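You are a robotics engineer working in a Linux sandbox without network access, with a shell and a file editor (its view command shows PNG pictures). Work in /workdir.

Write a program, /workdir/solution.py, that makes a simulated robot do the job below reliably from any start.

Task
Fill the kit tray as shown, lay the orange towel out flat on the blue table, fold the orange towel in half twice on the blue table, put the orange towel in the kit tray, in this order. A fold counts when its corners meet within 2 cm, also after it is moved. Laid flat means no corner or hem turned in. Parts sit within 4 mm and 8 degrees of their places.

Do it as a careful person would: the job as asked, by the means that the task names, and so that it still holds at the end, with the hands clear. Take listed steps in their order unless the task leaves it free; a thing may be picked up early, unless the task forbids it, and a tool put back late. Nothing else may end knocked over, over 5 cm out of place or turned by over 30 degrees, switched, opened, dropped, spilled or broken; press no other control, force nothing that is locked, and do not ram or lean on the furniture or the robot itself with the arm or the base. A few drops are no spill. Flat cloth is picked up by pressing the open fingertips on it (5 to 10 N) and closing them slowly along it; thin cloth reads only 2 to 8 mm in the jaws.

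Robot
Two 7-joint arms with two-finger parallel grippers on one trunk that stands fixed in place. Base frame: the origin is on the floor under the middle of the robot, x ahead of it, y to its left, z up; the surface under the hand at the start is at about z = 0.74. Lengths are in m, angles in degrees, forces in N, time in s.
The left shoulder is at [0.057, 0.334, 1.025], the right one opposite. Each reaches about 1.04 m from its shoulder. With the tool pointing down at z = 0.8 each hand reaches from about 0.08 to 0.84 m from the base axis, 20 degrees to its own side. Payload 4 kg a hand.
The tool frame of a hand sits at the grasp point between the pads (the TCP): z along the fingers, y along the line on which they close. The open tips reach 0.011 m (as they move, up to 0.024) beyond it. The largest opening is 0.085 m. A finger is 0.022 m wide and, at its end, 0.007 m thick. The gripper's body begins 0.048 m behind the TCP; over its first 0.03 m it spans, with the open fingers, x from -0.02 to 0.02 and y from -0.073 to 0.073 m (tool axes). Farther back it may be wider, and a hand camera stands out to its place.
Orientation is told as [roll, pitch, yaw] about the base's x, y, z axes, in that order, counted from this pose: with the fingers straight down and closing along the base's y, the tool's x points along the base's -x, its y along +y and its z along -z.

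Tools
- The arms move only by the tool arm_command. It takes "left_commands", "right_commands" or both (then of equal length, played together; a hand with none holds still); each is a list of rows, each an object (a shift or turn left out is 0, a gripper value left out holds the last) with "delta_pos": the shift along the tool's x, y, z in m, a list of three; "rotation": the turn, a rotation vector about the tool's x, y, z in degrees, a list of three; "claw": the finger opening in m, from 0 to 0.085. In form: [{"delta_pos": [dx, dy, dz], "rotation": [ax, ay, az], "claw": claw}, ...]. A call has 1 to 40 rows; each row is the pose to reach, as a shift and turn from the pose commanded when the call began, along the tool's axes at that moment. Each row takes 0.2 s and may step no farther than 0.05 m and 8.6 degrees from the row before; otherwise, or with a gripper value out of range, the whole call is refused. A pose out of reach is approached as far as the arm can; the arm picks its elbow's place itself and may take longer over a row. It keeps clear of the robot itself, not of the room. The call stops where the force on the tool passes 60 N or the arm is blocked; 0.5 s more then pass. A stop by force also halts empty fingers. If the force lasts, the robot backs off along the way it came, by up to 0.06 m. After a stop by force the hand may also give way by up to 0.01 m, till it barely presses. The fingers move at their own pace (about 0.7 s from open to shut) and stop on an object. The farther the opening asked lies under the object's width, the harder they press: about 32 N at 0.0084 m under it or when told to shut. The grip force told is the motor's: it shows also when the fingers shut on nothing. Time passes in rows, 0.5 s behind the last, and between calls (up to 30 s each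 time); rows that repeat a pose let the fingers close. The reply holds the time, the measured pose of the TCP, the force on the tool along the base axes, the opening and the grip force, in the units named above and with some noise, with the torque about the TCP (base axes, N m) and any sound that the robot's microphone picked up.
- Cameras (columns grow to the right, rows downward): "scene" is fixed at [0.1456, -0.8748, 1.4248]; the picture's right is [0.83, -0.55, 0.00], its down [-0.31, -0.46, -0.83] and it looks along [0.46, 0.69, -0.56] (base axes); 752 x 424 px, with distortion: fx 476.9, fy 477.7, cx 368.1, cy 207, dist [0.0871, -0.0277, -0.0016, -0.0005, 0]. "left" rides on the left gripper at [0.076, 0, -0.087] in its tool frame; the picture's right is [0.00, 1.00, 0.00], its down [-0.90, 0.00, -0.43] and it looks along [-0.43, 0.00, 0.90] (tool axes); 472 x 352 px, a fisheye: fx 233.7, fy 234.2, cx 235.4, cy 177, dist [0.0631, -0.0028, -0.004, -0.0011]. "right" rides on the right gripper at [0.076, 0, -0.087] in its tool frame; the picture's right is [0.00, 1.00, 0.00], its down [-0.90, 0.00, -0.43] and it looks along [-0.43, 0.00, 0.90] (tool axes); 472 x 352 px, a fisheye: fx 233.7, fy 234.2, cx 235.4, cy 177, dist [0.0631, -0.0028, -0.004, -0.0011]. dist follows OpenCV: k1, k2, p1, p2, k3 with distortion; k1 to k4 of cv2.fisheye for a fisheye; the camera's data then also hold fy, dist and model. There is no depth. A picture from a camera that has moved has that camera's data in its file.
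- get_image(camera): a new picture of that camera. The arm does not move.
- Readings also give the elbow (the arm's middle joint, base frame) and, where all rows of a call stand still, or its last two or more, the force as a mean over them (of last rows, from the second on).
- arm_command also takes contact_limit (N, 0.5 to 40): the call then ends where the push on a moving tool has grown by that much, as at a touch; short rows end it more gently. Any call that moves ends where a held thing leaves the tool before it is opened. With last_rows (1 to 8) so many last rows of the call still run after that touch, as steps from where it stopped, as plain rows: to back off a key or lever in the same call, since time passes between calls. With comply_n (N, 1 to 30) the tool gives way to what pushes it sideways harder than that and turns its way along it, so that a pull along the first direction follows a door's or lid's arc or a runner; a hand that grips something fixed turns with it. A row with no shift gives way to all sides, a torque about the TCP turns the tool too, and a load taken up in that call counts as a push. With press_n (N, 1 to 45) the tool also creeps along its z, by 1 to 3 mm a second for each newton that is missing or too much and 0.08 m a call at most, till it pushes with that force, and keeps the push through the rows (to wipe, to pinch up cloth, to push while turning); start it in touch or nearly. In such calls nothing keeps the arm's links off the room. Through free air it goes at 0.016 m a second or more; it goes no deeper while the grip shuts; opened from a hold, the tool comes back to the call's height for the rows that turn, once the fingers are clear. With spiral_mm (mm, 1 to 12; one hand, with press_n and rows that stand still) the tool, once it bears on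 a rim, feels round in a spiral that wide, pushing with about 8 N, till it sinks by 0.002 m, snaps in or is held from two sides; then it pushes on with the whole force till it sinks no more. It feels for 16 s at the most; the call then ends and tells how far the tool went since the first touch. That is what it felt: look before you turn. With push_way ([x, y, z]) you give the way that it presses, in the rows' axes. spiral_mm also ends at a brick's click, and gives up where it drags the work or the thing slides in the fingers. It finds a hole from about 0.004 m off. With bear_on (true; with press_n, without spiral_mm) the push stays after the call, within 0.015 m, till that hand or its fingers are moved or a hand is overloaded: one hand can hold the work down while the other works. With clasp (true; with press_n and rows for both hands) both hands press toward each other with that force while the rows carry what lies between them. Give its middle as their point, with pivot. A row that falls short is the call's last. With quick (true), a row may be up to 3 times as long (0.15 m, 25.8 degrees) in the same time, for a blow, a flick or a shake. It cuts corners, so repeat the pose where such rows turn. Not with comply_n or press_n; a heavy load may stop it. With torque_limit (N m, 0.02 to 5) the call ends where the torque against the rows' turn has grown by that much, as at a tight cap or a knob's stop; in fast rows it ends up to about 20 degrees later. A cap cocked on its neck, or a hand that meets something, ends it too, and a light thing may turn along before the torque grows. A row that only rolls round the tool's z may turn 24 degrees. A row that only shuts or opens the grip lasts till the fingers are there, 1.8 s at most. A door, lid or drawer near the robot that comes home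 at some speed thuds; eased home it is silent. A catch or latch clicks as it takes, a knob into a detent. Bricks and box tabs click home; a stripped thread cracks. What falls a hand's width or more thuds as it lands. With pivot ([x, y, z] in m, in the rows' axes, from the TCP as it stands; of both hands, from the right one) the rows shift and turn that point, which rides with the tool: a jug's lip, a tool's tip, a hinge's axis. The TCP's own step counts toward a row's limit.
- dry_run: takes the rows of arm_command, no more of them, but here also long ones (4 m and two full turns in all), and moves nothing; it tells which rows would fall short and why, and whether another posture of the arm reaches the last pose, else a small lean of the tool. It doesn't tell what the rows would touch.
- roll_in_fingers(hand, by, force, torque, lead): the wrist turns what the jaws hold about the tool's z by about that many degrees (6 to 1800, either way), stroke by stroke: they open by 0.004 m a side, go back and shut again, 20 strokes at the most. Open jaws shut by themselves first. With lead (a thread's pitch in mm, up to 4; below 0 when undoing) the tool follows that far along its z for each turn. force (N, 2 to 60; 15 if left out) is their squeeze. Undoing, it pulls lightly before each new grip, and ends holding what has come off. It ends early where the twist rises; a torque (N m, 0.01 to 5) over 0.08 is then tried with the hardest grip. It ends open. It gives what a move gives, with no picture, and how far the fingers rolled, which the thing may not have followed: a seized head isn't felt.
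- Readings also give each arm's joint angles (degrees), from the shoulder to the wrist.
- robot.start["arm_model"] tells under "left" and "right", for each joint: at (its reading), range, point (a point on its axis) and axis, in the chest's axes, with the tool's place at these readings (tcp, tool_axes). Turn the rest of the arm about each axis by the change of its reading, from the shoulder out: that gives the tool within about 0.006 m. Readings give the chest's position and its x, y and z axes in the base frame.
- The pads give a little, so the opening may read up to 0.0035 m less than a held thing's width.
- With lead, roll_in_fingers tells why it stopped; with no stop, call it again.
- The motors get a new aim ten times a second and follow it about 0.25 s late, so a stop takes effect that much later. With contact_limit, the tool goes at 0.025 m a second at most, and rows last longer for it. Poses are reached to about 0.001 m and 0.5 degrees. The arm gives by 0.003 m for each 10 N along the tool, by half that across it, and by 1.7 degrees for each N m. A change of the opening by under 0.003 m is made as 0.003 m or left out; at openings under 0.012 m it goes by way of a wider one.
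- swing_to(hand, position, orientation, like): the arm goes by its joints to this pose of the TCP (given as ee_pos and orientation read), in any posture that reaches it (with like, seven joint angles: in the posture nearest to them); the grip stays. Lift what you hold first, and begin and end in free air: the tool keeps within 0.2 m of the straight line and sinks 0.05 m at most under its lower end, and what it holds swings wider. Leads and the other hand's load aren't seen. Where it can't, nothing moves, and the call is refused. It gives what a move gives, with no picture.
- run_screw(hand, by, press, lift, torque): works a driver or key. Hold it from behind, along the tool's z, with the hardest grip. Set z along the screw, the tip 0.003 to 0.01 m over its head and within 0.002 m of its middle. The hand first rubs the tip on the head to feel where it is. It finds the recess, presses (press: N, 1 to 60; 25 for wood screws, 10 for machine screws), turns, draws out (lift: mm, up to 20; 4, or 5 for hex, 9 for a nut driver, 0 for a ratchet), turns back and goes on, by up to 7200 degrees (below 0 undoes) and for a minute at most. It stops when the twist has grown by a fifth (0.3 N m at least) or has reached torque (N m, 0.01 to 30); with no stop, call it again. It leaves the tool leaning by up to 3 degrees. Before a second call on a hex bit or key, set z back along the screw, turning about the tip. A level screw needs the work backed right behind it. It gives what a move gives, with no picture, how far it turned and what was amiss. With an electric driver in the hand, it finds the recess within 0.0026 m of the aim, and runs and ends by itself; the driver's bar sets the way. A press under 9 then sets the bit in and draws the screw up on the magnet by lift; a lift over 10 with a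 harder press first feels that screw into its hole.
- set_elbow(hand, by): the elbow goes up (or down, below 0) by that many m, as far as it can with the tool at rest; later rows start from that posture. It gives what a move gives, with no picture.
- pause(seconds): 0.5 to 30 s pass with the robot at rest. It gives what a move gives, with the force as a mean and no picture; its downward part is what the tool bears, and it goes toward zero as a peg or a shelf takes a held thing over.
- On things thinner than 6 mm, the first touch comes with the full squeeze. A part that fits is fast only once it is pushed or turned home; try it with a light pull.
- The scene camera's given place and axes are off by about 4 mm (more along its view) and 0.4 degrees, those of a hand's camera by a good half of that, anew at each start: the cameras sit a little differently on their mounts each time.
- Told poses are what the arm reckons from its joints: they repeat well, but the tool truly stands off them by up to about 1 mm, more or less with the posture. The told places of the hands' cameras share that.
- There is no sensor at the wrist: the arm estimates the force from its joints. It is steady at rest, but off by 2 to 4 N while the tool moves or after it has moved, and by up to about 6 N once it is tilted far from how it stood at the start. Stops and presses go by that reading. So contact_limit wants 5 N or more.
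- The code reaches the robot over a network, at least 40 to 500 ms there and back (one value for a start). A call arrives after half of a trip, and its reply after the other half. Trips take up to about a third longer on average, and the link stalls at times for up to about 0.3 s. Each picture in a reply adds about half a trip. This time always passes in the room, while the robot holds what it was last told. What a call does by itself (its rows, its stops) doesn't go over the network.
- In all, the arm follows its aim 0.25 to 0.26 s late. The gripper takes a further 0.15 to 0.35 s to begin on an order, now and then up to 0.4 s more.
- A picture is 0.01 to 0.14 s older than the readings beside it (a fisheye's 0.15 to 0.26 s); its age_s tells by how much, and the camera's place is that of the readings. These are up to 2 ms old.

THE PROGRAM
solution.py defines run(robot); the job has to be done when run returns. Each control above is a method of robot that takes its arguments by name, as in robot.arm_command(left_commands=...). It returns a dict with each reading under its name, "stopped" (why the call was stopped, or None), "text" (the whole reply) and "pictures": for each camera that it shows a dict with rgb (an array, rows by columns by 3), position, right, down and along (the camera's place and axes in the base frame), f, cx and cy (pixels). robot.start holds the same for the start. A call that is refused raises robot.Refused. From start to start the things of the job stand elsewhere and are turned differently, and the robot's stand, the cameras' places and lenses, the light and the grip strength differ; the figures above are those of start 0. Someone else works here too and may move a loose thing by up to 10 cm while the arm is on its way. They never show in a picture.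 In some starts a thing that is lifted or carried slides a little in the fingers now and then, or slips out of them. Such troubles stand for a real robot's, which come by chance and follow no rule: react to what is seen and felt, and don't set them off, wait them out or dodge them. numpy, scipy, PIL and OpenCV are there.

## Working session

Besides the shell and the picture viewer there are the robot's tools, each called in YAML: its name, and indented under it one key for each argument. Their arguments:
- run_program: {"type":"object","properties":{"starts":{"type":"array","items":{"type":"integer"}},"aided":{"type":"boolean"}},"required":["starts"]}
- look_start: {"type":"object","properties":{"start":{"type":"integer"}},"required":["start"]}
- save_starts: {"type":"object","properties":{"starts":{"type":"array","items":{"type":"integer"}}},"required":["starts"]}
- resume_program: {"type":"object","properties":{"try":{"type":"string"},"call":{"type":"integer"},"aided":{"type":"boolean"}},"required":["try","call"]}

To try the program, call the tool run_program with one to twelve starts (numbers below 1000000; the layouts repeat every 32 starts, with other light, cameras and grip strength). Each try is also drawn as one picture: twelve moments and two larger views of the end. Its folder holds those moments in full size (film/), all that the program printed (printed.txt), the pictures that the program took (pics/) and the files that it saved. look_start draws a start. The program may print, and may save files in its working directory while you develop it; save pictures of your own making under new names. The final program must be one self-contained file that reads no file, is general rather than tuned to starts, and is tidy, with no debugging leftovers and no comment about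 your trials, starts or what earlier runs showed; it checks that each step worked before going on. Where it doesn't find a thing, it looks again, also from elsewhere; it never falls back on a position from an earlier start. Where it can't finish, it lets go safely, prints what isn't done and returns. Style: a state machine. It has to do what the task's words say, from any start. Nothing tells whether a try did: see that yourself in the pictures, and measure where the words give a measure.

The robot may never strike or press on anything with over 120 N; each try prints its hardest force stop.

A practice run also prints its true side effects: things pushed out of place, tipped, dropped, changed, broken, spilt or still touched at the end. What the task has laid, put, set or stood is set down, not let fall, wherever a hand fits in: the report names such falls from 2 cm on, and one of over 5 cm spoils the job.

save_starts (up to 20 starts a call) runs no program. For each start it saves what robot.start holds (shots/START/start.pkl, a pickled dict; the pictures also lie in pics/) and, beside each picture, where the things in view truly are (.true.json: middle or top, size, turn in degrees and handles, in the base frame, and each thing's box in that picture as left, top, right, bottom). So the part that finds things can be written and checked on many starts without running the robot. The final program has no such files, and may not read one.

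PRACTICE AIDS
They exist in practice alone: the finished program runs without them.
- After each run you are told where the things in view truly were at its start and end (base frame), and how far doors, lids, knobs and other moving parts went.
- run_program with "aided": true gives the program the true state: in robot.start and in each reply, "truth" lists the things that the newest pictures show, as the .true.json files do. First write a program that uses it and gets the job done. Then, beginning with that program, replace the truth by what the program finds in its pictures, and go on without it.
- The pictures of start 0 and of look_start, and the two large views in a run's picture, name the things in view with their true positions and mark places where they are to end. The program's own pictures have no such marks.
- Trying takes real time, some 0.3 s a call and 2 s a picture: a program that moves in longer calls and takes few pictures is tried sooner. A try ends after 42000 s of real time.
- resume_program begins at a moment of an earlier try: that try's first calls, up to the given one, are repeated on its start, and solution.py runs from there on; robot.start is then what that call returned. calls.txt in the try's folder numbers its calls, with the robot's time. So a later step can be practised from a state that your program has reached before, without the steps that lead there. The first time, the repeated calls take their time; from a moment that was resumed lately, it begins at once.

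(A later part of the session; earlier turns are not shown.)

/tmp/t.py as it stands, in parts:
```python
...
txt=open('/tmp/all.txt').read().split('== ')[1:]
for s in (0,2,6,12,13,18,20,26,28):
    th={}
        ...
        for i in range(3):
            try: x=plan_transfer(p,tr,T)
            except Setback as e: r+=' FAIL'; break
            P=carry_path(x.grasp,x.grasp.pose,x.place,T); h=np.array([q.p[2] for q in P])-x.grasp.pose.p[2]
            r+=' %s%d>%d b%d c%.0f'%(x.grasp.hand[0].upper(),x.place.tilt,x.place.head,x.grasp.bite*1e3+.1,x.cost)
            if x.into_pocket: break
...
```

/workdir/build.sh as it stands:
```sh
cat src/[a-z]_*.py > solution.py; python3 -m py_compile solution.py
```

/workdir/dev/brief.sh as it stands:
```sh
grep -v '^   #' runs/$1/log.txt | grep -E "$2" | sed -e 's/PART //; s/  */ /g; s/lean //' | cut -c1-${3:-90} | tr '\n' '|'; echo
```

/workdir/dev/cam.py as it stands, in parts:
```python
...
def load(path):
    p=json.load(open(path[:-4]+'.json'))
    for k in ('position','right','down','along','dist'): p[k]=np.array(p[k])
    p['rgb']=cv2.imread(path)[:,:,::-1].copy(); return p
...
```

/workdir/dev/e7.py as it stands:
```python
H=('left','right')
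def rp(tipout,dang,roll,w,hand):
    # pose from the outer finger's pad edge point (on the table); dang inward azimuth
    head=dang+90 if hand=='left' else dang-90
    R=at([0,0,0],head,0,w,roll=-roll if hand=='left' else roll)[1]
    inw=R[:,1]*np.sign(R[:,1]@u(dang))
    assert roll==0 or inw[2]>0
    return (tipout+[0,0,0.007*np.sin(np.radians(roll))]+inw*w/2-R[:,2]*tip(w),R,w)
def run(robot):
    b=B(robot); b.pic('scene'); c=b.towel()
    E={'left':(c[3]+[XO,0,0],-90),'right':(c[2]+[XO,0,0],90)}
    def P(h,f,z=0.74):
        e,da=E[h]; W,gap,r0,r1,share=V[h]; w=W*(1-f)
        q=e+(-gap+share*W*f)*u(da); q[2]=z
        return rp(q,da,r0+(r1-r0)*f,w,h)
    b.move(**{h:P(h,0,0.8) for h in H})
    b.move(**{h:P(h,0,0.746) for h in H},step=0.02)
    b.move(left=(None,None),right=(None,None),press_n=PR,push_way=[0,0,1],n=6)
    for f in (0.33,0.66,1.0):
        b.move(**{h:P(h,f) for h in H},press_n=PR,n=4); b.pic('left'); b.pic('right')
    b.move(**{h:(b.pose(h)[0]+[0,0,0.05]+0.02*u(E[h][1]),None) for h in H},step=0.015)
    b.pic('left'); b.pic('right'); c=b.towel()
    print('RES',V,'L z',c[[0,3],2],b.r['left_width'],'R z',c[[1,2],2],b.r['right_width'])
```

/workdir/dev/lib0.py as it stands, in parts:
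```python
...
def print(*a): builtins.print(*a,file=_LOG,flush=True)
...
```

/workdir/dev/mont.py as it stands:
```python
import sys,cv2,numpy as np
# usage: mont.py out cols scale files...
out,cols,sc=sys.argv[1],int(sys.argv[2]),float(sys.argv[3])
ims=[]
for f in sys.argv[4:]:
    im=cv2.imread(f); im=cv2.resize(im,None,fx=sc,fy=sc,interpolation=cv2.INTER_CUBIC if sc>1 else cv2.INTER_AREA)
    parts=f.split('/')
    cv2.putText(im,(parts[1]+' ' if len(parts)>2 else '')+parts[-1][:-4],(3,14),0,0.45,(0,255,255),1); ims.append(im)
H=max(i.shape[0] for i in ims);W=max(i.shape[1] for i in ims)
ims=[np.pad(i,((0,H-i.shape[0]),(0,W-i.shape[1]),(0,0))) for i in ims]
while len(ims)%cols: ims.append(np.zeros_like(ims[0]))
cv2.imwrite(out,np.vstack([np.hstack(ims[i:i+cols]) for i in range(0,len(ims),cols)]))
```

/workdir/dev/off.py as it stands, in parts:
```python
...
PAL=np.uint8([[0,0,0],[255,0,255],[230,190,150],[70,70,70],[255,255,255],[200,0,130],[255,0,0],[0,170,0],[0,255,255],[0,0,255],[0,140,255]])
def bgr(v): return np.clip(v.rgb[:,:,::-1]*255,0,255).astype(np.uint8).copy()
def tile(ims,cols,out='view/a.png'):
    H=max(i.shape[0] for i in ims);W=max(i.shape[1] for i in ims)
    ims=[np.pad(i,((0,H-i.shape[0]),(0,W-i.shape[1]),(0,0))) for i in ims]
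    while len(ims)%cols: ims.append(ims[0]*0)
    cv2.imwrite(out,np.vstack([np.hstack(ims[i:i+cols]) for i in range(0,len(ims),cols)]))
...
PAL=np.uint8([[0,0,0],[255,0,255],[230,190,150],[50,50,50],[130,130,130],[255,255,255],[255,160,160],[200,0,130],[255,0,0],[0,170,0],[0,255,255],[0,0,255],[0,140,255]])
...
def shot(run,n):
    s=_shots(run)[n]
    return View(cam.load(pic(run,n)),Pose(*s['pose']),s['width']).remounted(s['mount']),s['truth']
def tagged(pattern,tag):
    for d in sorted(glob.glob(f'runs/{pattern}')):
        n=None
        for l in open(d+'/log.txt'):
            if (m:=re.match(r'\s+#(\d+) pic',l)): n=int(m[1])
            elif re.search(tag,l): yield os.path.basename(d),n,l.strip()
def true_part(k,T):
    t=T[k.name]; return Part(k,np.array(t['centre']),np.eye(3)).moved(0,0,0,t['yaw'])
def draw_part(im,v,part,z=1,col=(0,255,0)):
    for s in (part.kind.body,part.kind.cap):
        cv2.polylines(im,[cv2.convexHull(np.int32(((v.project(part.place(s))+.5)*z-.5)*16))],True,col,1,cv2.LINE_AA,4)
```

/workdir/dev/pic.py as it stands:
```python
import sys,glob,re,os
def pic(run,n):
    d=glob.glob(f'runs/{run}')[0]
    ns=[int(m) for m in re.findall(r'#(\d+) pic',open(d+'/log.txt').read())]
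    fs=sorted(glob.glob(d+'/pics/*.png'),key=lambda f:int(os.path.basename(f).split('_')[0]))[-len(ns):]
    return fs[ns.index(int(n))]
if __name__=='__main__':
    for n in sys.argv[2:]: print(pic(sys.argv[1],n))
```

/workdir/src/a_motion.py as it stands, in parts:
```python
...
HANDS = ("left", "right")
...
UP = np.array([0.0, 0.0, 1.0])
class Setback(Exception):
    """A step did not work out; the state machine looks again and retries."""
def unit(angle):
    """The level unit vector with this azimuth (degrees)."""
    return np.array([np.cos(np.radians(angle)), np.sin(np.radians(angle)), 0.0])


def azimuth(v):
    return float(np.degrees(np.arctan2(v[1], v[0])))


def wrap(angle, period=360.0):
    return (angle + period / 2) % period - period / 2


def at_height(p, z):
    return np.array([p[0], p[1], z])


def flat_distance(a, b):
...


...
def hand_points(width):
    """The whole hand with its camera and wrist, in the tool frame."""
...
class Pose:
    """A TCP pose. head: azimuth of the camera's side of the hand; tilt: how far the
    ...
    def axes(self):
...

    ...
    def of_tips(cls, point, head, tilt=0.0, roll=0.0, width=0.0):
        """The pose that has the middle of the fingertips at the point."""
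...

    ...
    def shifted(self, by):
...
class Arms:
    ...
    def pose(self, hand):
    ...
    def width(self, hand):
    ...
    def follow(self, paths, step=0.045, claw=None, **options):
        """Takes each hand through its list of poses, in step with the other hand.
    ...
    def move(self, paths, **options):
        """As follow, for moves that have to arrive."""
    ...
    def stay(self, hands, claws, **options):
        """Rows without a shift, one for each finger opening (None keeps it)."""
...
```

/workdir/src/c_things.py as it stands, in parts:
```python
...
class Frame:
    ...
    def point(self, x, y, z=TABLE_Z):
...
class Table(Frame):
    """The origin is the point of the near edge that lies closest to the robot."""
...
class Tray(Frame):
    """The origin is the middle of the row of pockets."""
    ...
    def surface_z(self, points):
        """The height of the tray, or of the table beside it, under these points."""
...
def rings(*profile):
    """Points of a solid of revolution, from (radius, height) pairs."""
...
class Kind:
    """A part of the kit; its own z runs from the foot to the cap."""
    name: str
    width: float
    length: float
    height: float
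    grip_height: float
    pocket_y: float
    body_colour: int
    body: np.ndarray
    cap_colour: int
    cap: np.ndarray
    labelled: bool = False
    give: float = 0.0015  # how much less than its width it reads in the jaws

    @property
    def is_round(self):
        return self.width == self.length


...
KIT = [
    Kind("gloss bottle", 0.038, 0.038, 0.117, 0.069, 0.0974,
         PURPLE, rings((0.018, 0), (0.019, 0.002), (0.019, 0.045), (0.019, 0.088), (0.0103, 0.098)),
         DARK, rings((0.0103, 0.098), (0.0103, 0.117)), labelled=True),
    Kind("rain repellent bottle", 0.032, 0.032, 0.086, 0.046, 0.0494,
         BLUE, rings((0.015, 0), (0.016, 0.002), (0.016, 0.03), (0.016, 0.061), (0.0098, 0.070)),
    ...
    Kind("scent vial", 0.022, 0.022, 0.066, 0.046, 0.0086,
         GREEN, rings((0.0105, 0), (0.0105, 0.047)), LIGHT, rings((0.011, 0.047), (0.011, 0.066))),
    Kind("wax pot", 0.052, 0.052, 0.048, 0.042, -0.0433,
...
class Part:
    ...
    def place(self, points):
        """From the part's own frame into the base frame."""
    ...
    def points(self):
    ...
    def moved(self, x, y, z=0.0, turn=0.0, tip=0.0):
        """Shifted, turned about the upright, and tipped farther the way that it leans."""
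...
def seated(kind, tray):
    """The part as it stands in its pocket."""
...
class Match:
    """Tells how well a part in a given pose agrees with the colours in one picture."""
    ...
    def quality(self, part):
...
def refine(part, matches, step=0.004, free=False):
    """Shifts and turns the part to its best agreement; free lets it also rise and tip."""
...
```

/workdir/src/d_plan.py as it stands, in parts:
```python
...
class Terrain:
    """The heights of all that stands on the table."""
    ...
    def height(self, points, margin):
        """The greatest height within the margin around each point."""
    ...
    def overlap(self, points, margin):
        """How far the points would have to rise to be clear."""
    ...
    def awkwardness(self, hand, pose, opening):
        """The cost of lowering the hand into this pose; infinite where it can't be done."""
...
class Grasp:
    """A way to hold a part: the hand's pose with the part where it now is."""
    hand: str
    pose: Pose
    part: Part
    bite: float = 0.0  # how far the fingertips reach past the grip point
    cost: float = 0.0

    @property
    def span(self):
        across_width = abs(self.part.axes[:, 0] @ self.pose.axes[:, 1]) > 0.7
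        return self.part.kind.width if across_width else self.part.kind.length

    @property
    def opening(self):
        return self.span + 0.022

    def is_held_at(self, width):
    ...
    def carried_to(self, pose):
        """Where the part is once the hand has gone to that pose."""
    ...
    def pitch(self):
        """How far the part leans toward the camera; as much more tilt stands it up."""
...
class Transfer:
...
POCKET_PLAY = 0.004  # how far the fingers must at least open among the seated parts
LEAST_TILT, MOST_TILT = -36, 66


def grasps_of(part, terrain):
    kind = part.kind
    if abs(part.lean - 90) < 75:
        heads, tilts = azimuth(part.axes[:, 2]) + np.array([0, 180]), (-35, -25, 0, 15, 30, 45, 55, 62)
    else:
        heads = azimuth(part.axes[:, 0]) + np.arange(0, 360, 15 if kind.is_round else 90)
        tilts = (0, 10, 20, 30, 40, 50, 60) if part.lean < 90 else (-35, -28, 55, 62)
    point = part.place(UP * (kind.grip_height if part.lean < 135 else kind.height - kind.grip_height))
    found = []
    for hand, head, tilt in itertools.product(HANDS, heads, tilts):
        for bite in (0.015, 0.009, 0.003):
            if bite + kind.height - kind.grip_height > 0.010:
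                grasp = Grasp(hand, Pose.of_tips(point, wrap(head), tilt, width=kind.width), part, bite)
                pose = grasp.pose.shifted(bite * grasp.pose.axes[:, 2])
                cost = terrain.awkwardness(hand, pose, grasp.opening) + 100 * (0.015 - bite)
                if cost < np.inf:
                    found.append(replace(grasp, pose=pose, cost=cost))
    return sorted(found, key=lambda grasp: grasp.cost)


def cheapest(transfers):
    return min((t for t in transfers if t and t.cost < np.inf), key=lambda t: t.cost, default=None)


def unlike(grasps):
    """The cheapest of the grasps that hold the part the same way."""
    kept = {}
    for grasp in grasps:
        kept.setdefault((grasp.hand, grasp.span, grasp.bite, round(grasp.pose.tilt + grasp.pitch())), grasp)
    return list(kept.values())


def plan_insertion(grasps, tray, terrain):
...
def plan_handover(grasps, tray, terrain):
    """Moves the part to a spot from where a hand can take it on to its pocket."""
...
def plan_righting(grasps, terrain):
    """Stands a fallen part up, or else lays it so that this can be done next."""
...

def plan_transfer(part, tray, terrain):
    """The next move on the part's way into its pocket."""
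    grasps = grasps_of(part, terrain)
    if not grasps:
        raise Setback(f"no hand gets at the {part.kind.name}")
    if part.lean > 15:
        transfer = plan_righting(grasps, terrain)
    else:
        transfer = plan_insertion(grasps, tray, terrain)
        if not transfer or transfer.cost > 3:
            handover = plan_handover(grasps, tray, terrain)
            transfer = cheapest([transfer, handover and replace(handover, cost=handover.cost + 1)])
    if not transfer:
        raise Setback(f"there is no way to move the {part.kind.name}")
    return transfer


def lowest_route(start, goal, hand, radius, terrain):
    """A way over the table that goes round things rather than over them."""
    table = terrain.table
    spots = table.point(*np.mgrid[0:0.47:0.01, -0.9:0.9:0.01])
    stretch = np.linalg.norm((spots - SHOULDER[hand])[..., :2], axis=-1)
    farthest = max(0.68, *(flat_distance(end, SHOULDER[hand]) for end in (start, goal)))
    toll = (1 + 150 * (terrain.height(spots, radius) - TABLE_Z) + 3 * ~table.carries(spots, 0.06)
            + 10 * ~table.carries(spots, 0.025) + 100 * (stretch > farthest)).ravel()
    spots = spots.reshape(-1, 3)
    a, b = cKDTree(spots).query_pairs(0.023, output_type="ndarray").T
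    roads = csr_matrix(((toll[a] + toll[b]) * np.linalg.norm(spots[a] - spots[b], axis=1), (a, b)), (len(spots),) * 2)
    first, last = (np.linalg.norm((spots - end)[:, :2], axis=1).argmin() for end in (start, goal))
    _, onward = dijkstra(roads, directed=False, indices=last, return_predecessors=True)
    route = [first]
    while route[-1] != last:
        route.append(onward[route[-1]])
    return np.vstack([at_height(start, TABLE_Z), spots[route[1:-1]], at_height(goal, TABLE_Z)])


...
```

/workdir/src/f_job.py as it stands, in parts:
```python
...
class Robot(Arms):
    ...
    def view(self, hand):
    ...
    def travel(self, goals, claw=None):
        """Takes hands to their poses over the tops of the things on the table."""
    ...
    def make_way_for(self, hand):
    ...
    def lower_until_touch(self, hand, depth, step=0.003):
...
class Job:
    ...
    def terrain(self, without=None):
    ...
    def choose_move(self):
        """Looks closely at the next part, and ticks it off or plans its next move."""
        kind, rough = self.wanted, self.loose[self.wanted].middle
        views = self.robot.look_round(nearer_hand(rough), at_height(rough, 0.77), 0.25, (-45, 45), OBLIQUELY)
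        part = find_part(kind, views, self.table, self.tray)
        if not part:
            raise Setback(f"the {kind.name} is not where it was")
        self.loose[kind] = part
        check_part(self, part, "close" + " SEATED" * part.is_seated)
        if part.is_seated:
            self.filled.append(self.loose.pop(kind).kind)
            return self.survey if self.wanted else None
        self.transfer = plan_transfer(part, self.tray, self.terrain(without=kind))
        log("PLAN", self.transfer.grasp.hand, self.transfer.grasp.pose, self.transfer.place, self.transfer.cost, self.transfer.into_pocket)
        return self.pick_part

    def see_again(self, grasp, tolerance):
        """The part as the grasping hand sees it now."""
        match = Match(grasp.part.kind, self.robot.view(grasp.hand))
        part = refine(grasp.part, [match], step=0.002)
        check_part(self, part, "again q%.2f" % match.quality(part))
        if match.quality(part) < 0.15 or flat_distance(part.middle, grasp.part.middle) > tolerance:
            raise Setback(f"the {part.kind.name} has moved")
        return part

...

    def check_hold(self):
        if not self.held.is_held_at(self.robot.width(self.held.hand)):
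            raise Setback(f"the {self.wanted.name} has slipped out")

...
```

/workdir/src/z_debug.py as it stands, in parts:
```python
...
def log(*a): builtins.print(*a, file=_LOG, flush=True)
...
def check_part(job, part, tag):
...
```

```bash
cd /workdir && grep -m1 -B8 "vial has moved" runs/023_start13/log.txt | cut -c1-150 | grep -E "PART|pic|PLAN"; cat > /tmp/t4.py <<'E'
exec(open('dev/off.py').read())
import time
rng=np.random.default_rng(int(sys.argv[2]) if len(sys.argv)>2 else 0); res=[]
while len(res)<int(sys.argv[1]):
    s=rng.choice([n for n in range(32) if n!=2]); th={}
    for c in ('scene','left','right'):
        for t in json.load(open(f'shots/{s}/pics/000_{c}.true.json'))['things']: th[t['name']+('_top' if 'top' in t else '')]=t
    f=0; c=np.array(th['blue table_top']['top']); a=c[1]
    tb=Table(unit(f)*(c[0]-.364),f,a-.64,a+.64); tr=Tray(np.array(th['kit tray_top']['top'])+.157*unit(f),f)
    tw=np.array(th['orange towel']['corners']+th['orange towel']['own_corners']); tw=tw[cv2.convexHull(np.float32(tw[:,:2]),returnPoints=False).ravel()]
    i=len(res)%5; k=KIT[i]; T=Terrain(tb,tr,[seated(q,tr) for q in KIT[:i]],tw)
    while 1:
        x,y=(rng.uniform(-.15,.1),rng.uniform(0,.28)) if i==0 else (rng.uniform(-.2,.09),rng.uniform(k.pocket_y-.08,.22))
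        ax=Rotation.from_euler('ZYZ',[rng.uniform(0,360),90 if rng.random()<.85 or i<3 else 180,rng.choice([0,90])],degrees=True).as_matrix()
        p=Part(k,tr.point(x,y),ax); z=float(tr.surface_z(p.middle)); p=p.moved(0,0,z-p.points[:,2].min())
        if z<.771 and T.overlap(p.points,0)<.001 and (z>.76 or np.ptp(tr.surface_z(p.points))<.001): break
    o='';t0=time.time(); az=azimuth(p.axes[:,2]); lean=p.lean
    for n in range(6):
        try: m=plan_transfer(p,tr,T)
        except Setback as e: o+=' FAIL '+str(e)[:8]; break
        o+=' %s t%d>%d r%d c%.0f'%(m.grasp.hand[0],m.grasp.pose.tilt,m.place.tilt,m.grasp.pose.roll,m.cost)
        if m.into_pocket: break
        p=m.grasp.carried_to(m.place)
    else: o+=' FAIL loop'
    res.append(('FAIL' in o,n,time.time()-t0))
    if 'FAIL' in o: print(k.name[:4],'edge %.2f at %.2f %.2f z%.3f az%.0f l%.0f'%(tb.origin[0],x,y,z,az,lean),o[:70])
print('fail, moves, time',np.mean(res,0),np.max(res,0))
E
python3 /tmp/t4.py 60 | tail -32
```

```text
STATE pick_part
   #132 pic left
PART scent again q0.59 [ 2.1 -1.2  0. ] lean 0/0 
   #134 pic left
PART scent again q-0.01 [ 1.6 -1.2  0. ] lean 0/0 
scen edge 0.38 at -0.03 0.03 z0.770 az141 l90  FAIL no hand 
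scen edge 0.38 at -0.20 0.15 z0.740 az-8 l90  FAIL no hand 
scen edge 0.38 at -0.06 0.17 z0.740 az-143 l90  FAIL no hand 
scen edge 0.43 at -0.11 0.15 z0.740 az-155 l90  FAIL no hand 
glos edge 0.43 at -0.11 0.16 z0.740 az-167 l90  FAIL no hand 
rain edge 0.38 at -0.03 0.15 z0.740 az-173 l90  FAIL no hand 
scen edge 0.38 at -0.06 0.00 z0.744 az56 l90  FAIL no hand 
rain edge 0.43 at -0.03 0.05 z0.770 az109 l90  FAIL no hand 
appl edge 0.38 at -0.16 -0.17 z0.740 az156 l90  FAIL no hand 
rain edge 0.48 at 0.01 0.17 z0.740 az-148 l90  FAIL no hand 
wax  edge 0.43 at -0.07 -0.05 z0.744 az-88 l90  FAIL no hand 
fail, moves, time [0.1833 1.1333 0.6511] [1.     2.     4.1559]
```

```bash
cd /workdir && cat > /tmp/t3.py <<'E'
exec(open('dev/off.py').read())
v,T=shot('023_start13',134); p=true_part(KIT[2],T); ims=[]
for im in (bgr(v),PAL[v.labels]):
    im=cv2.resize(im,None,fx=2,fy=2); draw_part(im,v,p,2); ims.append(im[300:600,330:620])
tile(ims,2)
print(cv2.cvtColor(v.rgb,cv2.COLOR_RGB2HSV)[180:270:10,235])
E
rm -f view/a.png; python3 /tmp/t3.py; grep -h "again q" runs/023_*/log.txt | awk '{for(i=1;i<=NF;i++) if($i ~ /^q/) print $2, $i}' | sort | awk '{q=substr($2,2)+0; if(q<0.4) print}' | uniq -c | tr '\n' ' '
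```

```text
[[156.7907   0.7586   0.0735]
 [156.1038   0.8284   0.0997]
 [153.8543   0.7548   0.1196]
 [153.4518   0.8141   0.1198]
 [218.4526   0.2078   0.4049]
 [219.5107   0.1972   0.3984]
 [227.8233   0.0441   0.1439]
 [196.0648   0.024    0.1672]
 [201.0898   0.0349   0.4661]]
      2 scent q-0.00       1 scent q-0.01       1 scent q-0.04       2 scent q0.00       4 scent q0.01       1 scent q0.02 
```

View /workdir/view/a.png

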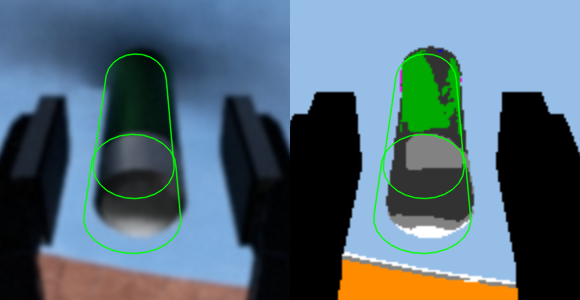

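```bash
cd /workdir && python3 - <<'E'
p='src/c_things.py';s=open(p).read()
s=s.replace("rings((0.011, 0.047), (0.011, 0.066))","rings((0.0105, 0.047), (0.0095, 0.066))")
s=s.replace("""    @property
    def foot(self):
        return self.place(np.zeros(3))
""","""    def contains_any(self, points):
        own = (points - self.middle) @ self.axes + UP * self.kind.height / 2
        return any(((own > solid.min(0)) & (own < solid.max(0))).all(1).any()
                   for solid in (self.kind.body, self.kind.cap))
""")
open(p,'w').write(s)
p='src/d_plan.py';s=open(p).read()
s=s.replace("""    bite: float = 0.0  # how far the fingertips reach past the grip point
    cost""","""    play: float = 0.022  # how much wider than the part the fingers open
    cost""").replace("return self.span + 0.022","return self.span + self.play")
a=s.index("def grasps_of"); b=s.index("def cheapest")
s=s[:a]+'''def grasps_of(part, terrain):
    kind = part.kind
    if abs(part.lean - 90) < 75:
        heads, tilts = azimuth(part.axes[:, 2]) + np.array([0, 180]), (-35, -25, 0, 15, 30, 45, 55, 62)
        levels = kind.grip_height, kind.height / 2, 0.014
    else:
        heads = azimuth(part.axes[:, 0]) + np.arange(0, 360, 15 if kind.is_round else 90)
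        tilts = (0, 10, 20, 30, 40, 50, 60) if part.lean < 90 else (-35, -28, 0, 25, 55, 62)
        levels = [kind.grip_height if part.lean < 90 else kind.height - kind.grip_height]
    bites = [bite for bite in (0.015, 0.009, 0.003) if bite + kind.height - kind.grip_height > 0.010]

    def ways(hand, head, tilt, level):
        for play, bite in itertools.product((0.022, 0.009), bites):
            pose = Pose.of_tips(part.place(UP * level), wrap(head), tilt, width=kind.width)
            grasp = Grasp(hand, pose.shifted(bite * pose.axes[:, 2]), part, play)
            cost = terrain.awkwardness(hand, grasp.pose, grasp.opening)
            if cost < np.inf and not part.contains_any(grasp.pose.p + hand_points(grasp.opening) @ pose.axes.T):
                yield replace(grasp, cost=cost + 100 * (0.015 - bite) + 150 * (0.022 - play))

    found = [cheapest(ways(*way)) for way in itertools.product(HANDS, heads, tilts, levels)]
    return sorted(filter(None, found), key=lambda grasp: grasp.cost)


'''+s[b:]
s=s.replace("""def cheapest(transfers):
    return min((t for t in transfers if t and t.cost < np.inf), key=lambda t: t.cost, default=None)
""","""def cheapest(options):
    return min((o for o in options if o and o.cost < np.inf), key=lambda o: o.cost, default=None)
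""")
s=s.replace("""        kept.setdefault((grasp.hand, grasp.span, grasp.bite, round(grasp.pose.tilt + grasp.pitch())), grasp)
""","""        depth = round(np.linalg.norm(grasp.pose.p - grasp.part.place(np.zeros(3))), 3)
        kept.setdefault((grasp.hand, grasp.span, depth, round(grasp.pose.tilt + grasp.pitch())), grasp)
""")
a=s.index("def plan_transfer"); b=s.index("def lowest_route")
s=s[:a]+'''def plan_transfer(part, tray, terrain):
    """The next move on the part's way into its pocket, or None."""
    grasps = grasps_of(part, terrain)
    if not grasps:
        return None
    if part.lean > 15:
        return plan_righting(grasps, terrain)
    direct = plan_insertion(grasps, tray, terrain)
    if direct and direct.cost < 3:
        return direct
    handover = plan_handover(grasps, tray, terrain)
    return cheapest([direct, handover and replace(handover, cost=handover.cost + 1)])


def plan_nudge(part, terrain):
    """Rolls or slides a hemmed-in part toward open ground, under the fingertips."""
    rolls = part.kind.is_round and abs(part.lean - 90) < 30
    ways = azimuth(part.axes[:, 2]) + np.array([90, -90]) if rolls else np.arange(0, 360, 45)
    crest = at_height(part.middle, part.points[:, 2].max())
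    handy = terrain.table.point(0.15, 0.0)
    options = []
    for way, hand, turn, tilt, lead in itertools.product(ways, HANDS, (0, 90, 180, 270), (0, 15, 30), (-0.006, 0.003)):
        if terrain.overlap(part.points + 0.012 * unit(way), 0.0) > 0.006:
            continue
        hemmed = np.mean(terrain.height(part.points + 0.02 * unit(way), 0.02) > part.points[:, 2].min() + 0.008)
        start = Pose.of_tips(crest + lead * unit(way), wrap(way + turn), tilt, width=NUDGE_OPENING)
        end = start.shifted((0.018 - 2 * lead) * unit(way))
        cost = sum(terrain.awkwardness(hand, pose, NUDGE_OPENING) for pose in (start, end))
        cost += 40 * hemmed + 100 * flat_distance(part.middle + 0.01 * unit(way), handy) + 100 * lead
        options.append(Transfer(Grasp(hand, start, part), end, cost))
    return cheapest(options)


'''+s[b:]
s=s.replace("LEAST_TILT, MOST_TILT","NUDGE_OPENING = 0.008\nLEAST_TILT, MOST_TILT",1)
open(p,'w').write(s)

p='src/f_job.py';s=open(p).read()
s=s.replace("""        log("PLAN", self.transfer.grasp.hand""","""        if not self.transfer:
            return self.nudge_part
        log("PLAN", self.transfer.grasp.hand""")
a=s.index("    def see_again"); b=s.index("    def check_hold")
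s=s[:a]+'''    def nudge_part(self):
        robot, kind = self.robot, self.wanted
        nudge = plan_nudge(self.loose[kind], self.terrain(without=kind))
        if not nudge:
            raise Setback(f"no hand gets at the {kind.name}")
        hand, start = nudge.grasp.hand, nudge.grasp.pose
        robot.make_way_for(hand)
        robot.travel({hand: start.shifted(0.012 * UP)}, claw=NUDGE_OPENING)
        robot.lower_until_touch(hand, 0.03)
        stroke = [robot.pose(hand).shifted(nudge.place.p - start.p)] * 3
        robot.follow({hand: stroke}, step=0.002, press_n=6, push_way=(-UP @ start.axes).tolist())
        return self.choose_move

    def pick_part(self):
        robot, grasp = self.robot, self.transfer.grasp
        hand, kind = grasp.hand, self.wanted
        robot.make_way_for(hand)
        lift = UP * (grasp.part.points[:, 2].max() + 0.04 - grasp.pose.p[2])
        robot.travel({hand: grasp.pose.shifted(lift)}, claw=grasp.span + 0.03)
        robot.stay([hand], [None])
        match = Match(kind, robot.view(hand))
        part = refine(grasp.part, [match], step=0.002)
        check_part(self, part, "again q%.2f" % match.quality(part))
        if match.quality(part) < 0.1 or flat_distance(part.middle, grasp.part.middle) > 0.012:
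            raise Setback(f"the {kind.name} has moved")
        turn = Rotation.from_matrix(part.axes @ grasp.part.axes.T)
        pose = Pose(part.middle + turn.apply(grasp.pose.p - grasp.part.middle),
                    grasp.pose.head + turn.as_rotvec(degrees=True)[2], grasp.pose.tilt)
        robot.move({hand: [pose.shifted(lift - 0.008 * UP)] * 2}, claw=grasp.opening)
        robot.move({hand: [pose]}, step=0.01, contact_limit=12)
        pose = robot.pose(hand)
        centring = pose.axes[:, 1] * ((pose.p - part.middle) @ pose.axes[:, 1])
        self.held = Grasp(hand, pose, part.moved(*centring))
        robot.stay([hand], [grasp.span + 0.004, grasp.span - 0.010, None])
        if not grasp.is_held_at(robot.width(hand)):
            raise Setback(f"the fingers did not close on the {kind.name}")
        return self.carry_part

'''+s[b:]
open(p,'w').write(s)
s=open('/tmp/t4.py').read()
s=s.replace("""        try: m=plan_transfer(p,tr,T)
        except Setback as e: o+=' FAIL '+str(e)[:8]; break
""","""        m=plan_transfer(p,tr,T)
        if not m:
            m=plan_nudge(p,T)
            if not m: o+=' FAIL'; break
            d=(m.place.p-m.grasp.pose.p)/2; o+=' N%.0f'%azimuth(d); p=p.moved(*d); continue
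""").replace("range(6)","range(8)").replace("if 'FAIL' in o: print","if 'FAIL' in o or 'N' in o: print")
open('/tmp/t4.py','w').write(s)
E
sh build.sh; python3 /tmp/t4.py 120 | tail -32
```

```text
scen edge 0.38 at -0.03 0.03 z0.770 az141 l90  N-129 r t-35>54 r0 c10 r t0>0 r0 c1
rain edge 0.38 at -0.03 0.15 z0.740 az-173 l90  N97 r t15>15 r0 c5 r t55>-35 r0 c4 r t0>0 r0 c1
rain edge 0.48 at 0.01 0.17 z0.740 az-148 l90  N122 N122 r t15>15 r0 c1 r t62>-28 r0 c5 r t30>29 r0 c3
wax  edge 0.43 at -0.07 -0.05 z0.744 az-88 l90  N-178 r t0>0 r0 c4 r t55>-35 r0 c4 r t10>10 r0 c0
scen edge 0.48 at -0.09 -0.00 z0.744 az106 l90  r t-35>55 r0 c6 N90 N90 N90 N90 N90 N90 N90 FAIL loop
wax  edge 0.38 at -0.06 0.17 z0.740 az1 l90  N91 r t0>0 r0 c2 l t-35>55 r0 c4 r t0>0 r0 c0
wax  edge 0.38 at -0.00 0.17 z0.740 az-152 l90  N118 N118 r t55>-34 r0 c9 r t0>0 r0 c0
appl edge 0.43 at -0.12 -0.15 z0.740 az15 l90  N-90 r t0>0 r0 c5 r t55>-35 r0 c5 r t20>20 r0 c1
wax  edge 0.38 at -0.07 -0.09 z0.744 az107 l90  N-163 l t55>-35 r0 c5 r t0>0 r0 c0
fail, moves, time [0.0083 1.525  3.1422] [  1.       7.     180.0655]
```

```bash
cd /workdir && python3 - <<'E'
p='src/d_plan.py';s=open(p).read()
s=s.replace("""    def ways(hand, head, tilt, level):
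        for play, bite in itertools.product((0.022, 0.009), bites):
""","""    def ways(hand, head, tilt, level, bite):
        for play in (0.022, 0.009):
""").replace("itertools.product(HANDS, heads, tilts, levels)]","itertools.product(HANDS, heads, tilts, levels, bites)]")
open(p,'w').write(s)
s=open('/tmp/t.py').read()
s=s.replace("""            try: x=plan_transfer(p,tr,T)
            except Setback as e: r+=' FAIL'; break""","""            x=plan_transfer(p,tr,T)
            if not x: r+=' FAIL'; break""").replace("x.grasp.bite*1e3+.1","x.grasp.play*1e3+.1").replace("(0,2,6,12,13,18,20,26,28)","map(int,sys.argv[1:])")
open('/tmp/t.py','w').write(s)
E
sh build.sh; python3 /tmp/t.py $(seq 0 31) | awk '/FAIL|c[0-9][0-9]/ {print; next} {printf "%s:%s ", $1, $NF}'
```

```text
0:22s 1:9s 2 g L20>0 b22 c1 | r L60>60 b22 c12 | s FAIL | w L30>-15 b22 c7 | a FAIL 33s
3:6s 4:17s 5:12s 6:11s 7:16s 8:8s 9:12s 10:19s 11:20s 12:21s 13:23s 14:15s 15:18s 16:23s 17:12s 18:9s 19:19s 20:15s 21:17s 22:11s 23:11s 24:12s 25:10s 26:19s 27:16s 28:7s 29:19s 30:16s 31:14s 
```

```bash
cd /workdir && grep -n -A6 "left the tool" runs/023_start0/log.txt | grep -E "#1[01]" | cut -c1-40 | tail -4; head -3 runs/023_start0/calls.txt | cut -c1-150; sed -n 106,112p runs/023_start0/calls.txt | cut -c1-100
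```

```text
171-   #108 234.0 r [0.6258, -0.3766, 0.
172-   #109 234.9 l [0.3674, 0.7765, 1.0
173-   #110 236.0 r [0.625, -0.3765, 0.9
174-   #111 239.3 r [0.3671, -0.7775, 1.
1 1.1 s pause
2 9.2 s swing_to
3 17.2 s swing_to
106 226.1 s arm_command
107 232.8 s arm_command
108 234.0 s arm_command
109 234.9 s arm_command
110 236.0 s arm_command
111 239.3 s arm_command
112 243.2 s arm_command
```

resume_program:
  try: "023_start0"
  call: 111
  aided: true

```text
start 0: the program ran to its end; ended at 784 s after 274 calls; force stops 0; side effects: none; picture: runs/024_start0/film.png
truly, at the start (base frame, m): gloss bottle middle [0.771, 0.319, 0.798], turned 16.0 degrees; rain repellent bottle middle [0.522, 0.451, 0.783], turned 104.0 degrees; scent vial middle [0.456, -0.041, 0.773], turned 102.0 degrees; wax pot middle [0.582, 0.357, 0.764], turned 113.0 degrees; applicator block middle [0.687, 0.208, 0.766], turned -104.0 degrees; orange towel middle [0.661, 0.061, 0.76], its own corners [[0.711, 0.133, 0.743], [0.746, -0.009, 0.748], [0.653, -0.071, 0.743], [0.568, 0.214, 0.743]], 36% lying open; blue table top [0.744, -0.11, 0.74], turned -90.0 degrees; kit tray top [0.545, -0.445, 0.744], turned -90.0 degrees
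truly, at the end (base frame, m): gloss bottle middle [0.701, -0.347, 0.806], turned -64.0 degrees; rain repellent bottle middle [0.701, -0.397, 0.791], turned -109.0 degrees; scent vial middle [0.702, -0.436, 0.781], turned -80.0 degrees; wax pot middle [0.702, -0.488, 0.772], turned -25.0 degrees; applicator block middle [0.701, -0.544, 0.774], turned 90.0 degrees; orange towel middle [0.661, 0.061, 0.76], its own corners [[0.711, 0.133, 0.743], [0.746, -0.009, 0.748], [0.653, -0.071, 0.743], [0.568, 0.214, 0.743]], 36% lying open; blue table top [0.744, -0.11, 0.74], turned -90.0 degrees; kit tray top [0.544, -0.445, 0.744], turned -90.0 degrees; kit tray middle [0.579, -0.445, 0.756], turned -90.0 degrees; folded t-shirt middle [0.615, 0.878, 0.769], turned -89.0 degrees; folded t-shirt middle [0.611, 0.868, 0.749], turned -91.0 degrees; leaflet middle [0.888, -0.408, 0.873], turned -94.0 degrees
```

resume_program:
  try: "023_start12"
  call: 43
  aided: true

```text
start 12: the program ran to its end; ended at 559 s after 223 calls; force stops 0; side effects: none; picture: runs/025_start12/film.png
truly, at the start (base frame, m): gloss bottle middle [0.583, 0.283, 0.798], turned 81.0 degrees; rain repellent bottle middle [0.732, 0.223, 0.783], turned 79.0 degrees; scent vial middle [0.554, 0.095, 0.773], turned -8.0 degrees; wax pot middle [0.506, 0.17, 0.764], turned 90.0 degrees; applicator block middle [0.761, 0.288, 0.766], turned 90.0 degrees; orange towel middle [0.767, 0.047, 0.76], its own corners [[0.814, 0.124, 0.744], [0.853, -0.023, 0.745], [0.767, -0.088, 0.758], [0.677, 0.193, 0.743]], 35% lying open; blue table top [0.844, -0.11, 0.74], turned -90.0 degrees; kit tray top [0.645, -0.445, 0.744], turned -90.0 degrees; kit tray middle [0.68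, -0.445, 0.756], turned -90.0 degrees
truly, at the end (base frame, m): gloss bottle middle [0.882, -0.266, 0.759], turned -172.0 degrees; rain repellent bottle middle [0.732, 0.223, 0.783], turned 79.0 degrees; scent vial middle [0.554, 0.095, 0.773], turned -8.0 degrees; wax pot middle [0.506, 0.17, 0.764], turned 90.0 degrees; applicator block middle [0.761, 0.288, 0.766], turned 90.0 degrees; orange towel middle [0.767, 0.047, 0.76], its own corners [[0.814, 0.124, 0.744], [0.853, -0.023, 0.745], [0.767, -0.088, 0.758], [0.677, 0.193, 0.743]], 35% lying open; blue table top [0.844, -0.11, 0.74], turned -90.0 degrees; kit tray top [0.645, -0.445, 0.744], turned -90.0 degrees; kit tray middle [0.68, -0.445, 0.756], turned -90.0 degrees; leaflet middle [1.054, -0.472, 0.873], turned -72.0 degrees; folded t-shirt middle [0.715, 0.878, 0.769], turned -89.0 degrees; folded t-shirt middle [0.711, 0.868, 0.749], turned -91.0 degrees
```

```bash
cd /workdir && sh dev/brief.sh 024_start0 "SETBACK|PLAN|DEPTH|nudge" | cut -c1-700;  sh dev/brief.sh 025_start12 "SETBACK|PLAN|DEPTH|nudge" | cut -c1-200; rm -f view/a.png;  python3 dev/mont.py view/a.png 2 1.0 $(ls runs/025_start12/pics/*right.png | tail -2)
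```

```text
PLAN right <0.630 -0.400 0.777 h-74 t-35 r0> <0.630 -0.244 0.766 h-22 t55 r0> 8.2741649989|PLAN right <0.646 -0.251 0.795 h15 t0 r0> <0.701 -0.396 0.803 h-90 t0 r0> 0.59184959440288|DEPTH 33.6|DEPTH 33.6|SETBACK the rain repellent bottle does not go into its pocket|PLAN right <0.703 -0.254 0.795 h30 t0 r0> <0.701 -0.396 0.803 h-90 t0 r0> 0.63072277135953|DEPTH 0.2|DEPTH 0.2|PLAN right <0.455 -0.042 0.795 h30 t0 r0> <0.701 -0.437 0.803 h-90 t0 r0> 0.54128056391909|SETBACK a move ended early (stopped in row 30 (right hand): the held thing left the tool; |PLAN right <0.615 -0.396 0.799 h0 t0 r0> <0.701 -0.437 0.803 h-90 t0 r0> 0.541571231750811|DEPTH 0.4|DEPTH 0.4|PLAN left <0.582 0.357 0.788 h
STATE nudge_part|SETBACK no hand gets at the gloss bottle|STATE nudge_part|SETBACK no hand gets at the gloss bottle|STATE nudge_part|SETBACK no hand gets at the gloss bottle|STATE nudge_part|SETBACK n
```

View /workdir/view/a.png

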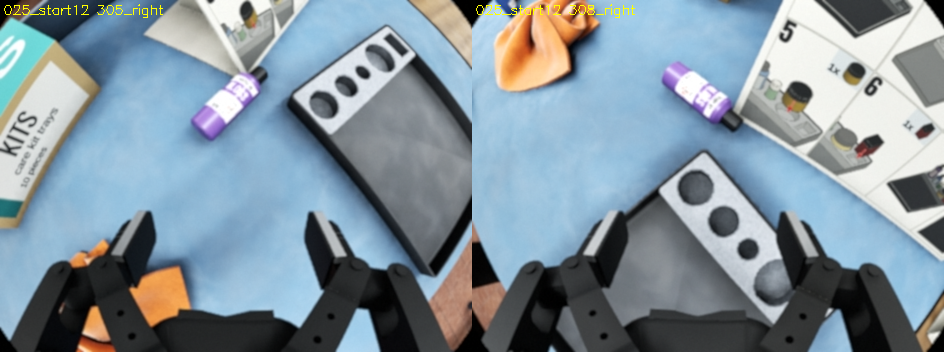

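```bash
cd /workdir
cat dev/spread.py dev/fold.py; tail -n +2 dev/e8.py; tail -n +2 dev/e10.py; grep -n "def rp" -A16 dev/e7.py; grep -n "def at" -A8 dev/lib0.py
```

```text
def spread(robot):
    b=B(robot)
    c=b.towel(); T=b.thing('blue table')['top']; edge=T[0]-0.364; y0=T[1]-0.209+0.175+0.025
    for h,s in (('left',1),('right',-1)):
        b.r=robot.swing_to(hand=h,position=[0.55,0.25*s,1.0],orientation=[0,20,180],like=[0,15,0,95,0,50,0]); b.show(h)
    ch=c[3]-c[2]; a=np.degrees(np.arctan2(ch[1],ch[0]))-90
    aL,aR=a-28,a+33
    pL=c[3]+0.018*u(aL-90)+0.022*u(aL); pR=c[2]+0.018*u(aR+90)+0.018*u(aR)
    W=0.05; tl=12
    pL[2]=pR[2]=0.83
    b.move(left=at(pL,aL,tl,W)+(W,),right=at(pR,aR,tl,W)+(W,))
    pL[2]=pR[2]=0.749
    b.move(left=at(pL,aL,tl,W),right=at(pR,aR,tl,W),step=0.02)
    b.move(left=(None,None,0.0),right=(None,None,0.0),press_n=7,n=3,hold=1)
    b.towel()
    pL[2]=pR[2]=0.85
    b.move(left=at(pL,aL,tl),right=at(pR,aR,tl),step=0.03)
    d=0.125
    two=lambda x,z,t,**k:b.move(left=at([x,y0+d,z],0,t),right=at([x,y0-d,z],0,t),**k)
    two(0.65,1.13,45,step=0.04)
    two(edge+0.41,1.12,55,step=0.03)
    d=0.17
    two(edge+0.41,1.12,55,contact_limit=5,step=0.004)
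    d=(b.pose('left')[0][1]-b.pose('right')[0][1])/2-0.006
    b.towel();b.pic('scene')
    two(edge+0.08,0.80,5,step=0.025)
    b.towel()
    two(edge+0.065,0.752,0,step=0.025)
    b.towel()
    b.move(left=(None,None,0.05),right=(None,None,0.05))
    d+=0.01
    two(edge+0.065,0.82,0,step=0.025)
    b.move(left=([0.52,0.35,0.98],[0,20,180]),right=([edge+0.1,y0,0.98],[0,25,180],0.085))
    b.towel();b.pic('right')
    return b
H=('left','right')
def az(v): return np.degrees(np.arctan2(v[1],v[0]))
def fold1(b,peak=0.12,s=0.04,W=0.05,zend=0.756):
    c=b.towel(); f=az(c[0]+c[1]-c[2]-c[3])
    G={'left':(c[0],c[3],1),'right':(c[1],c[2],-1)}; A={};Bp={}
    for h,(a,e,sg) in G.items():
        A[h]=a-(s-W/2)*u(f+45*sg); Bp[h]=e+(s-0.006)*u(f-45*sg)
    def z(p,v): return np.array([p[0],p[1],v])
    tl=22
    b.move(**{h:at(z(A[h],0.82),f-45*G[h][2],tl,W)+(W,) for h in H})
    b.move(**{h:at(z(A[h]+0.005*u(f-45*G[h][2]),0.75),f-45*G[h][2],tl,W) for h in H},step=0.025)
    b.move(left=(None,None,0.0),right=(None,None,0.0),press_n=6,n=3,hold=1)
    b.towel()
    rows={h:[] for h in H}; N=22
    for h in H:
        sg=G[h][2]
        for i in range(1,N+1):
            t=i/N; k=(1-np.cos(np.pi*t))/2*0.5+0.5*t
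            p=A[h]+(Bp[h]-A[h])*k; lat=(Bp[h]-A[h])@u(f+90); p=p+u(f+90)*lat*(min(1,3*t)-k)
            p[2]=0.747+(zend-0.747)*t+peak*np.sin(np.pi*t)
            rows[h].append(at(p,f-45*sg-90*sg*t,tl*(1-t)))
    b.path(**{h:rows[h][:N//2] for h in H}); b.towel(); b.pic('scene')
    b.path(**{h:rows[h][N//2:] for h in H}); b.towel(); b.pic('left');b.pic('right')
    b.move(**{h:(None,None,0.06) for h in H}); b.towel()
    b.move(**{h:at(z(Bp[h]-0.02*u(f-45*G[h][2]),0.83),f-135*G[h][2],0) for h in H},step=0.02)
    m=c.mean(0)
    b.move(left=([0.5,0.35,0.98],[0,20,180]),right=([m[0]-0.13,m[1],0.92],[0,25,180],0.085))
    c=b.towel();b.pic('right')
    print('RES fold1',np.round((c[0]-c[3])*1000),np.round((c[1]-c[2])*1000))
def fold2(b,s=0.04,W=0.055,press=8,peak=0.11,zend=0.765,off=0.08):
    c=b.towel(); g=az(c[3]-c[2]); f=g-90; h='right'
    a=(c[1]+c[2])/2+off*u(f)+(s-W/2)*u(g); e=(c[0]+c[3])/2+off*u(f)-(s-0.006)*u(g)
    def z(p,v): return np.array([p[0],p[1],v])
    b.move(left=([0.4,0.5,0.98],[0,20,180]),right=at(z(a,0.8),f,0,W)+(W,))
    b.move(right=at(z(a,0.75),f,0,W),step=0.025)
    b.move(right=(None,None,0.0),press_n=press,n=3,hold=1); b.pic(h)
    rows=[];N=20
    for i in range(1,N+1):
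        t=i/N; k=(1-np.cos(np.pi*t))/2*0.5+0.5*t
        p=a+(e-a)*k; p[2]=0.747+(zend-0.747)*t+peak*np.sin(np.pi*t); rows.append(at(p,f,0))
    b.path(right=rows[:N//2]); b.towel(); b.pic(h)
    b.path(right=rows[N//2:]); b.towel(); b.pic(h)
    b.move(right=(None,None,0.07)); b.towel()
    b.move(right=at(z(e+0.02*u(g),0.84),f,0),step=0.02)
    b.move(right=(z(e-0.06*u(g)-0.04*u(f),0.88),[0,25,180],0.085))
    c=b.towel();b.pic('right')
    print('RES fold2',np.round((c[:3]-c[3])*1000).tolist())
    # p: middle between pad tips; lifted so that lowest edge is at p.z
    q=np.array(p,float); q[2]+=abs(np.sin(np.radians(roll)))*(w/2+0.007)+abs(np.sin(np.radians(tilt)))*0.011
    return at(q,head,tilt,w,roll=roll)
def run(robot):
    b=B(robot); b.pic('scene'); c=b.towel()
    H=list(V); W=0.055; gap=0.007; RO=9
    if 'left' not in H: b.move(left=([0.4,0.5,0.98],[0,20,180]))
    z=lambda p,v:np.array([p[0],p[1],v])
    A={h:c[2]+[V[h][0],W/2-gap,0] for h in H}; E={h:c[3]+[V[h][0],-SHORT,0] for h in H}
    b.move(right=gp(z(A['right'],0.8),0,RO,V['right'][1],W)+(W,))
    b.move(**{h:gp(z(A[h],0.8),0,RO,V[h][1],W)+(W,) for h in H})
    b.move(**{h:gp(z(A[h],0.743),0,RO,V[h][1],W) for h in H},step=0.02)
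    b.move(**{h:(None,None) for h in H},press_n=10,n=4)
    b.move(**{h:gp(z(A[h],0.74),0,RO,V[h][1],0)+(0.0,) for h in H},press_n=10,n=6,hold=1)
    b.pic('right'); b.towel()
    rows={h:[] for h in H};N=20
    for h in H:
        for i in range(1,N+1):
            t=i/N; k=(1-np.cos(np.pi*t))/2*0.5+0.5*t
            p=A[h]+(E[h]-A[h])*k; p[2]=0.747+(ZEND-0.747)*t+PEAK*np.sin(np.pi*t); rows[h].append(gp(p,0,RO+(REND-RO)*t,V[h][1],0))
    b.path(**{h:rows[h][:N//2] for h in H}); b.towel(); b.pic('right'); b.pic('scene')
    b.path(**{h:rows[h][N//2:] for h in H}); b.towel(); b.pic('right')
    b.move(**{h:(None,None,0.07) for h in H}); b.towel()
    b.move(**{h:(b.pose(h)[0]+[0,0.04,0.07],None) for h in H},step=0.02)
    b.move(left=([0.4,0.5,0.98],[0,20,180]))
    b.move(right=(c[3]+[0.03,-0.08,0.14],[0,25,180],0.085))
    c=b.towel();b.pic('right')
    print('RES fold2',np.round((c[:3]-c[3])*1000).tolist())
    q=np.array(p,float); q[2]+=abs(np.sin(np.radians(roll)))*(w/2+0.007)+abs(np.sin(np.radians(tilt)))*0.011
    return at(q,head,tilt,w,roll=roll)
def run(robot):
    b=B(robot); b.pic('scene'); c=b.towel()
    z=lambda p,v:np.array([p[0],p[1],v])
    A=np.array([0.439+XO,0.080-W/2,0]); E=np.array([0.595-0.085+XO,-0.445+0.05,0])
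    b.move(right=gp(z(A,0.8),0,RO,0,W)+(W,))
    b.move(right=gp(z(A,0.745),0,RO,0,W),step=0.02)
    b.move(right=(None,None),press_n=8,n=4); b.pic('right')
    b.move(right=gp(z(A,0.74),0,RO-6,0,0)+(0.0,),press_n=8,n=8,hold=1)
    b.pic('right'); b.towel()
    b.move(right=gp(z(A+[0,-0.1,0],0.93),0,0,0,0),step=0.02); b.pic('right'); b.pic('scene'); b.towel()
    b.move(right=gp(z(E+[0,-0.14,0],0.93),0,0,0,0),step=0.02,hold=3);  b.towel()
    b.move(right=gp(z(E+[0,-0.13,0],0.885),0,0,0,0),step=0.015);b.pic('right');b.pic('scene')
    b.move(right=gp(z(E,0.752),0,RO-6,0,0),step=0.015); b.pic('right'); b.towel()
    b.move(right=(None,None,0.075)); b.towel()
    b.move(right=(b.pose('right')[0]+[0,0,0.08],None),step=0.02)
    b.move(right=([0.55,-0.445,0.89],[0,25,180],0.085))
    c=b.towel();b.pic('right')
    print('RES',np.round((c[:3]-c[3])*1000).tolist())
2:def rp(tipout,dang,roll,w,hand):
3-    # pose from the outer finger's pad edge point (on the table); dang inward azimuth
4-    head=dang+90 if hand=='left' else dang-90
5-    R=at([0,0,0],head,0,w,roll=-roll if hand=='left' else roll)[1]
6-    inw=R[:,1]*np.sign(R[:,1]@u(dang))
7-    assert roll==0 or inw[2]>0
8-    return (tipout+[0,0,0.007*np.sin(np.radians(roll))]+inw*w/2-R[:,2]*tip(w),R,w)
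9-def run(robot):
10-    b=B(robot); b.pic('scene'); c=b.towel()
11-    E={'left':(c[3]+[XO,0,0],-90),'right':(c[2]+[XO,0,0],90)}
12-    def P(h,f,z=0.74):
13-        e,da=E[h]; W,gap,r0,r1,share=V[h]; w=W*(1-f)
14-        q=e+(-gap+share*W*f)*u(da); q[2]=z
15-        return rp(q,da,r0+(r1-r0)*f,w,h)
16-    b.move(**{h:P(h,0,0.8) for h in H})
17-    b.move(**{h:P(h,0,0.746) for h in H},step=0.02)
18-    b.move(left=(None,None),right=(None,None),press_n=PR,push_way=[0,0,1],n=6)
62:def at(p,head,tilt,w=0.0,roll=0):
63-    # pose whose fingertip middle is at p; head = camera side azimuth; tilt>0 fingers point to head
64-    R=rmat([0,tilt,head+180])
65-    if roll: R=Rot.from_rotvec(u(head)*np.radians(roll)).as_matrix()@R
66-    return (np.array(p,float)-R[:,2]*tip(w),R)
```

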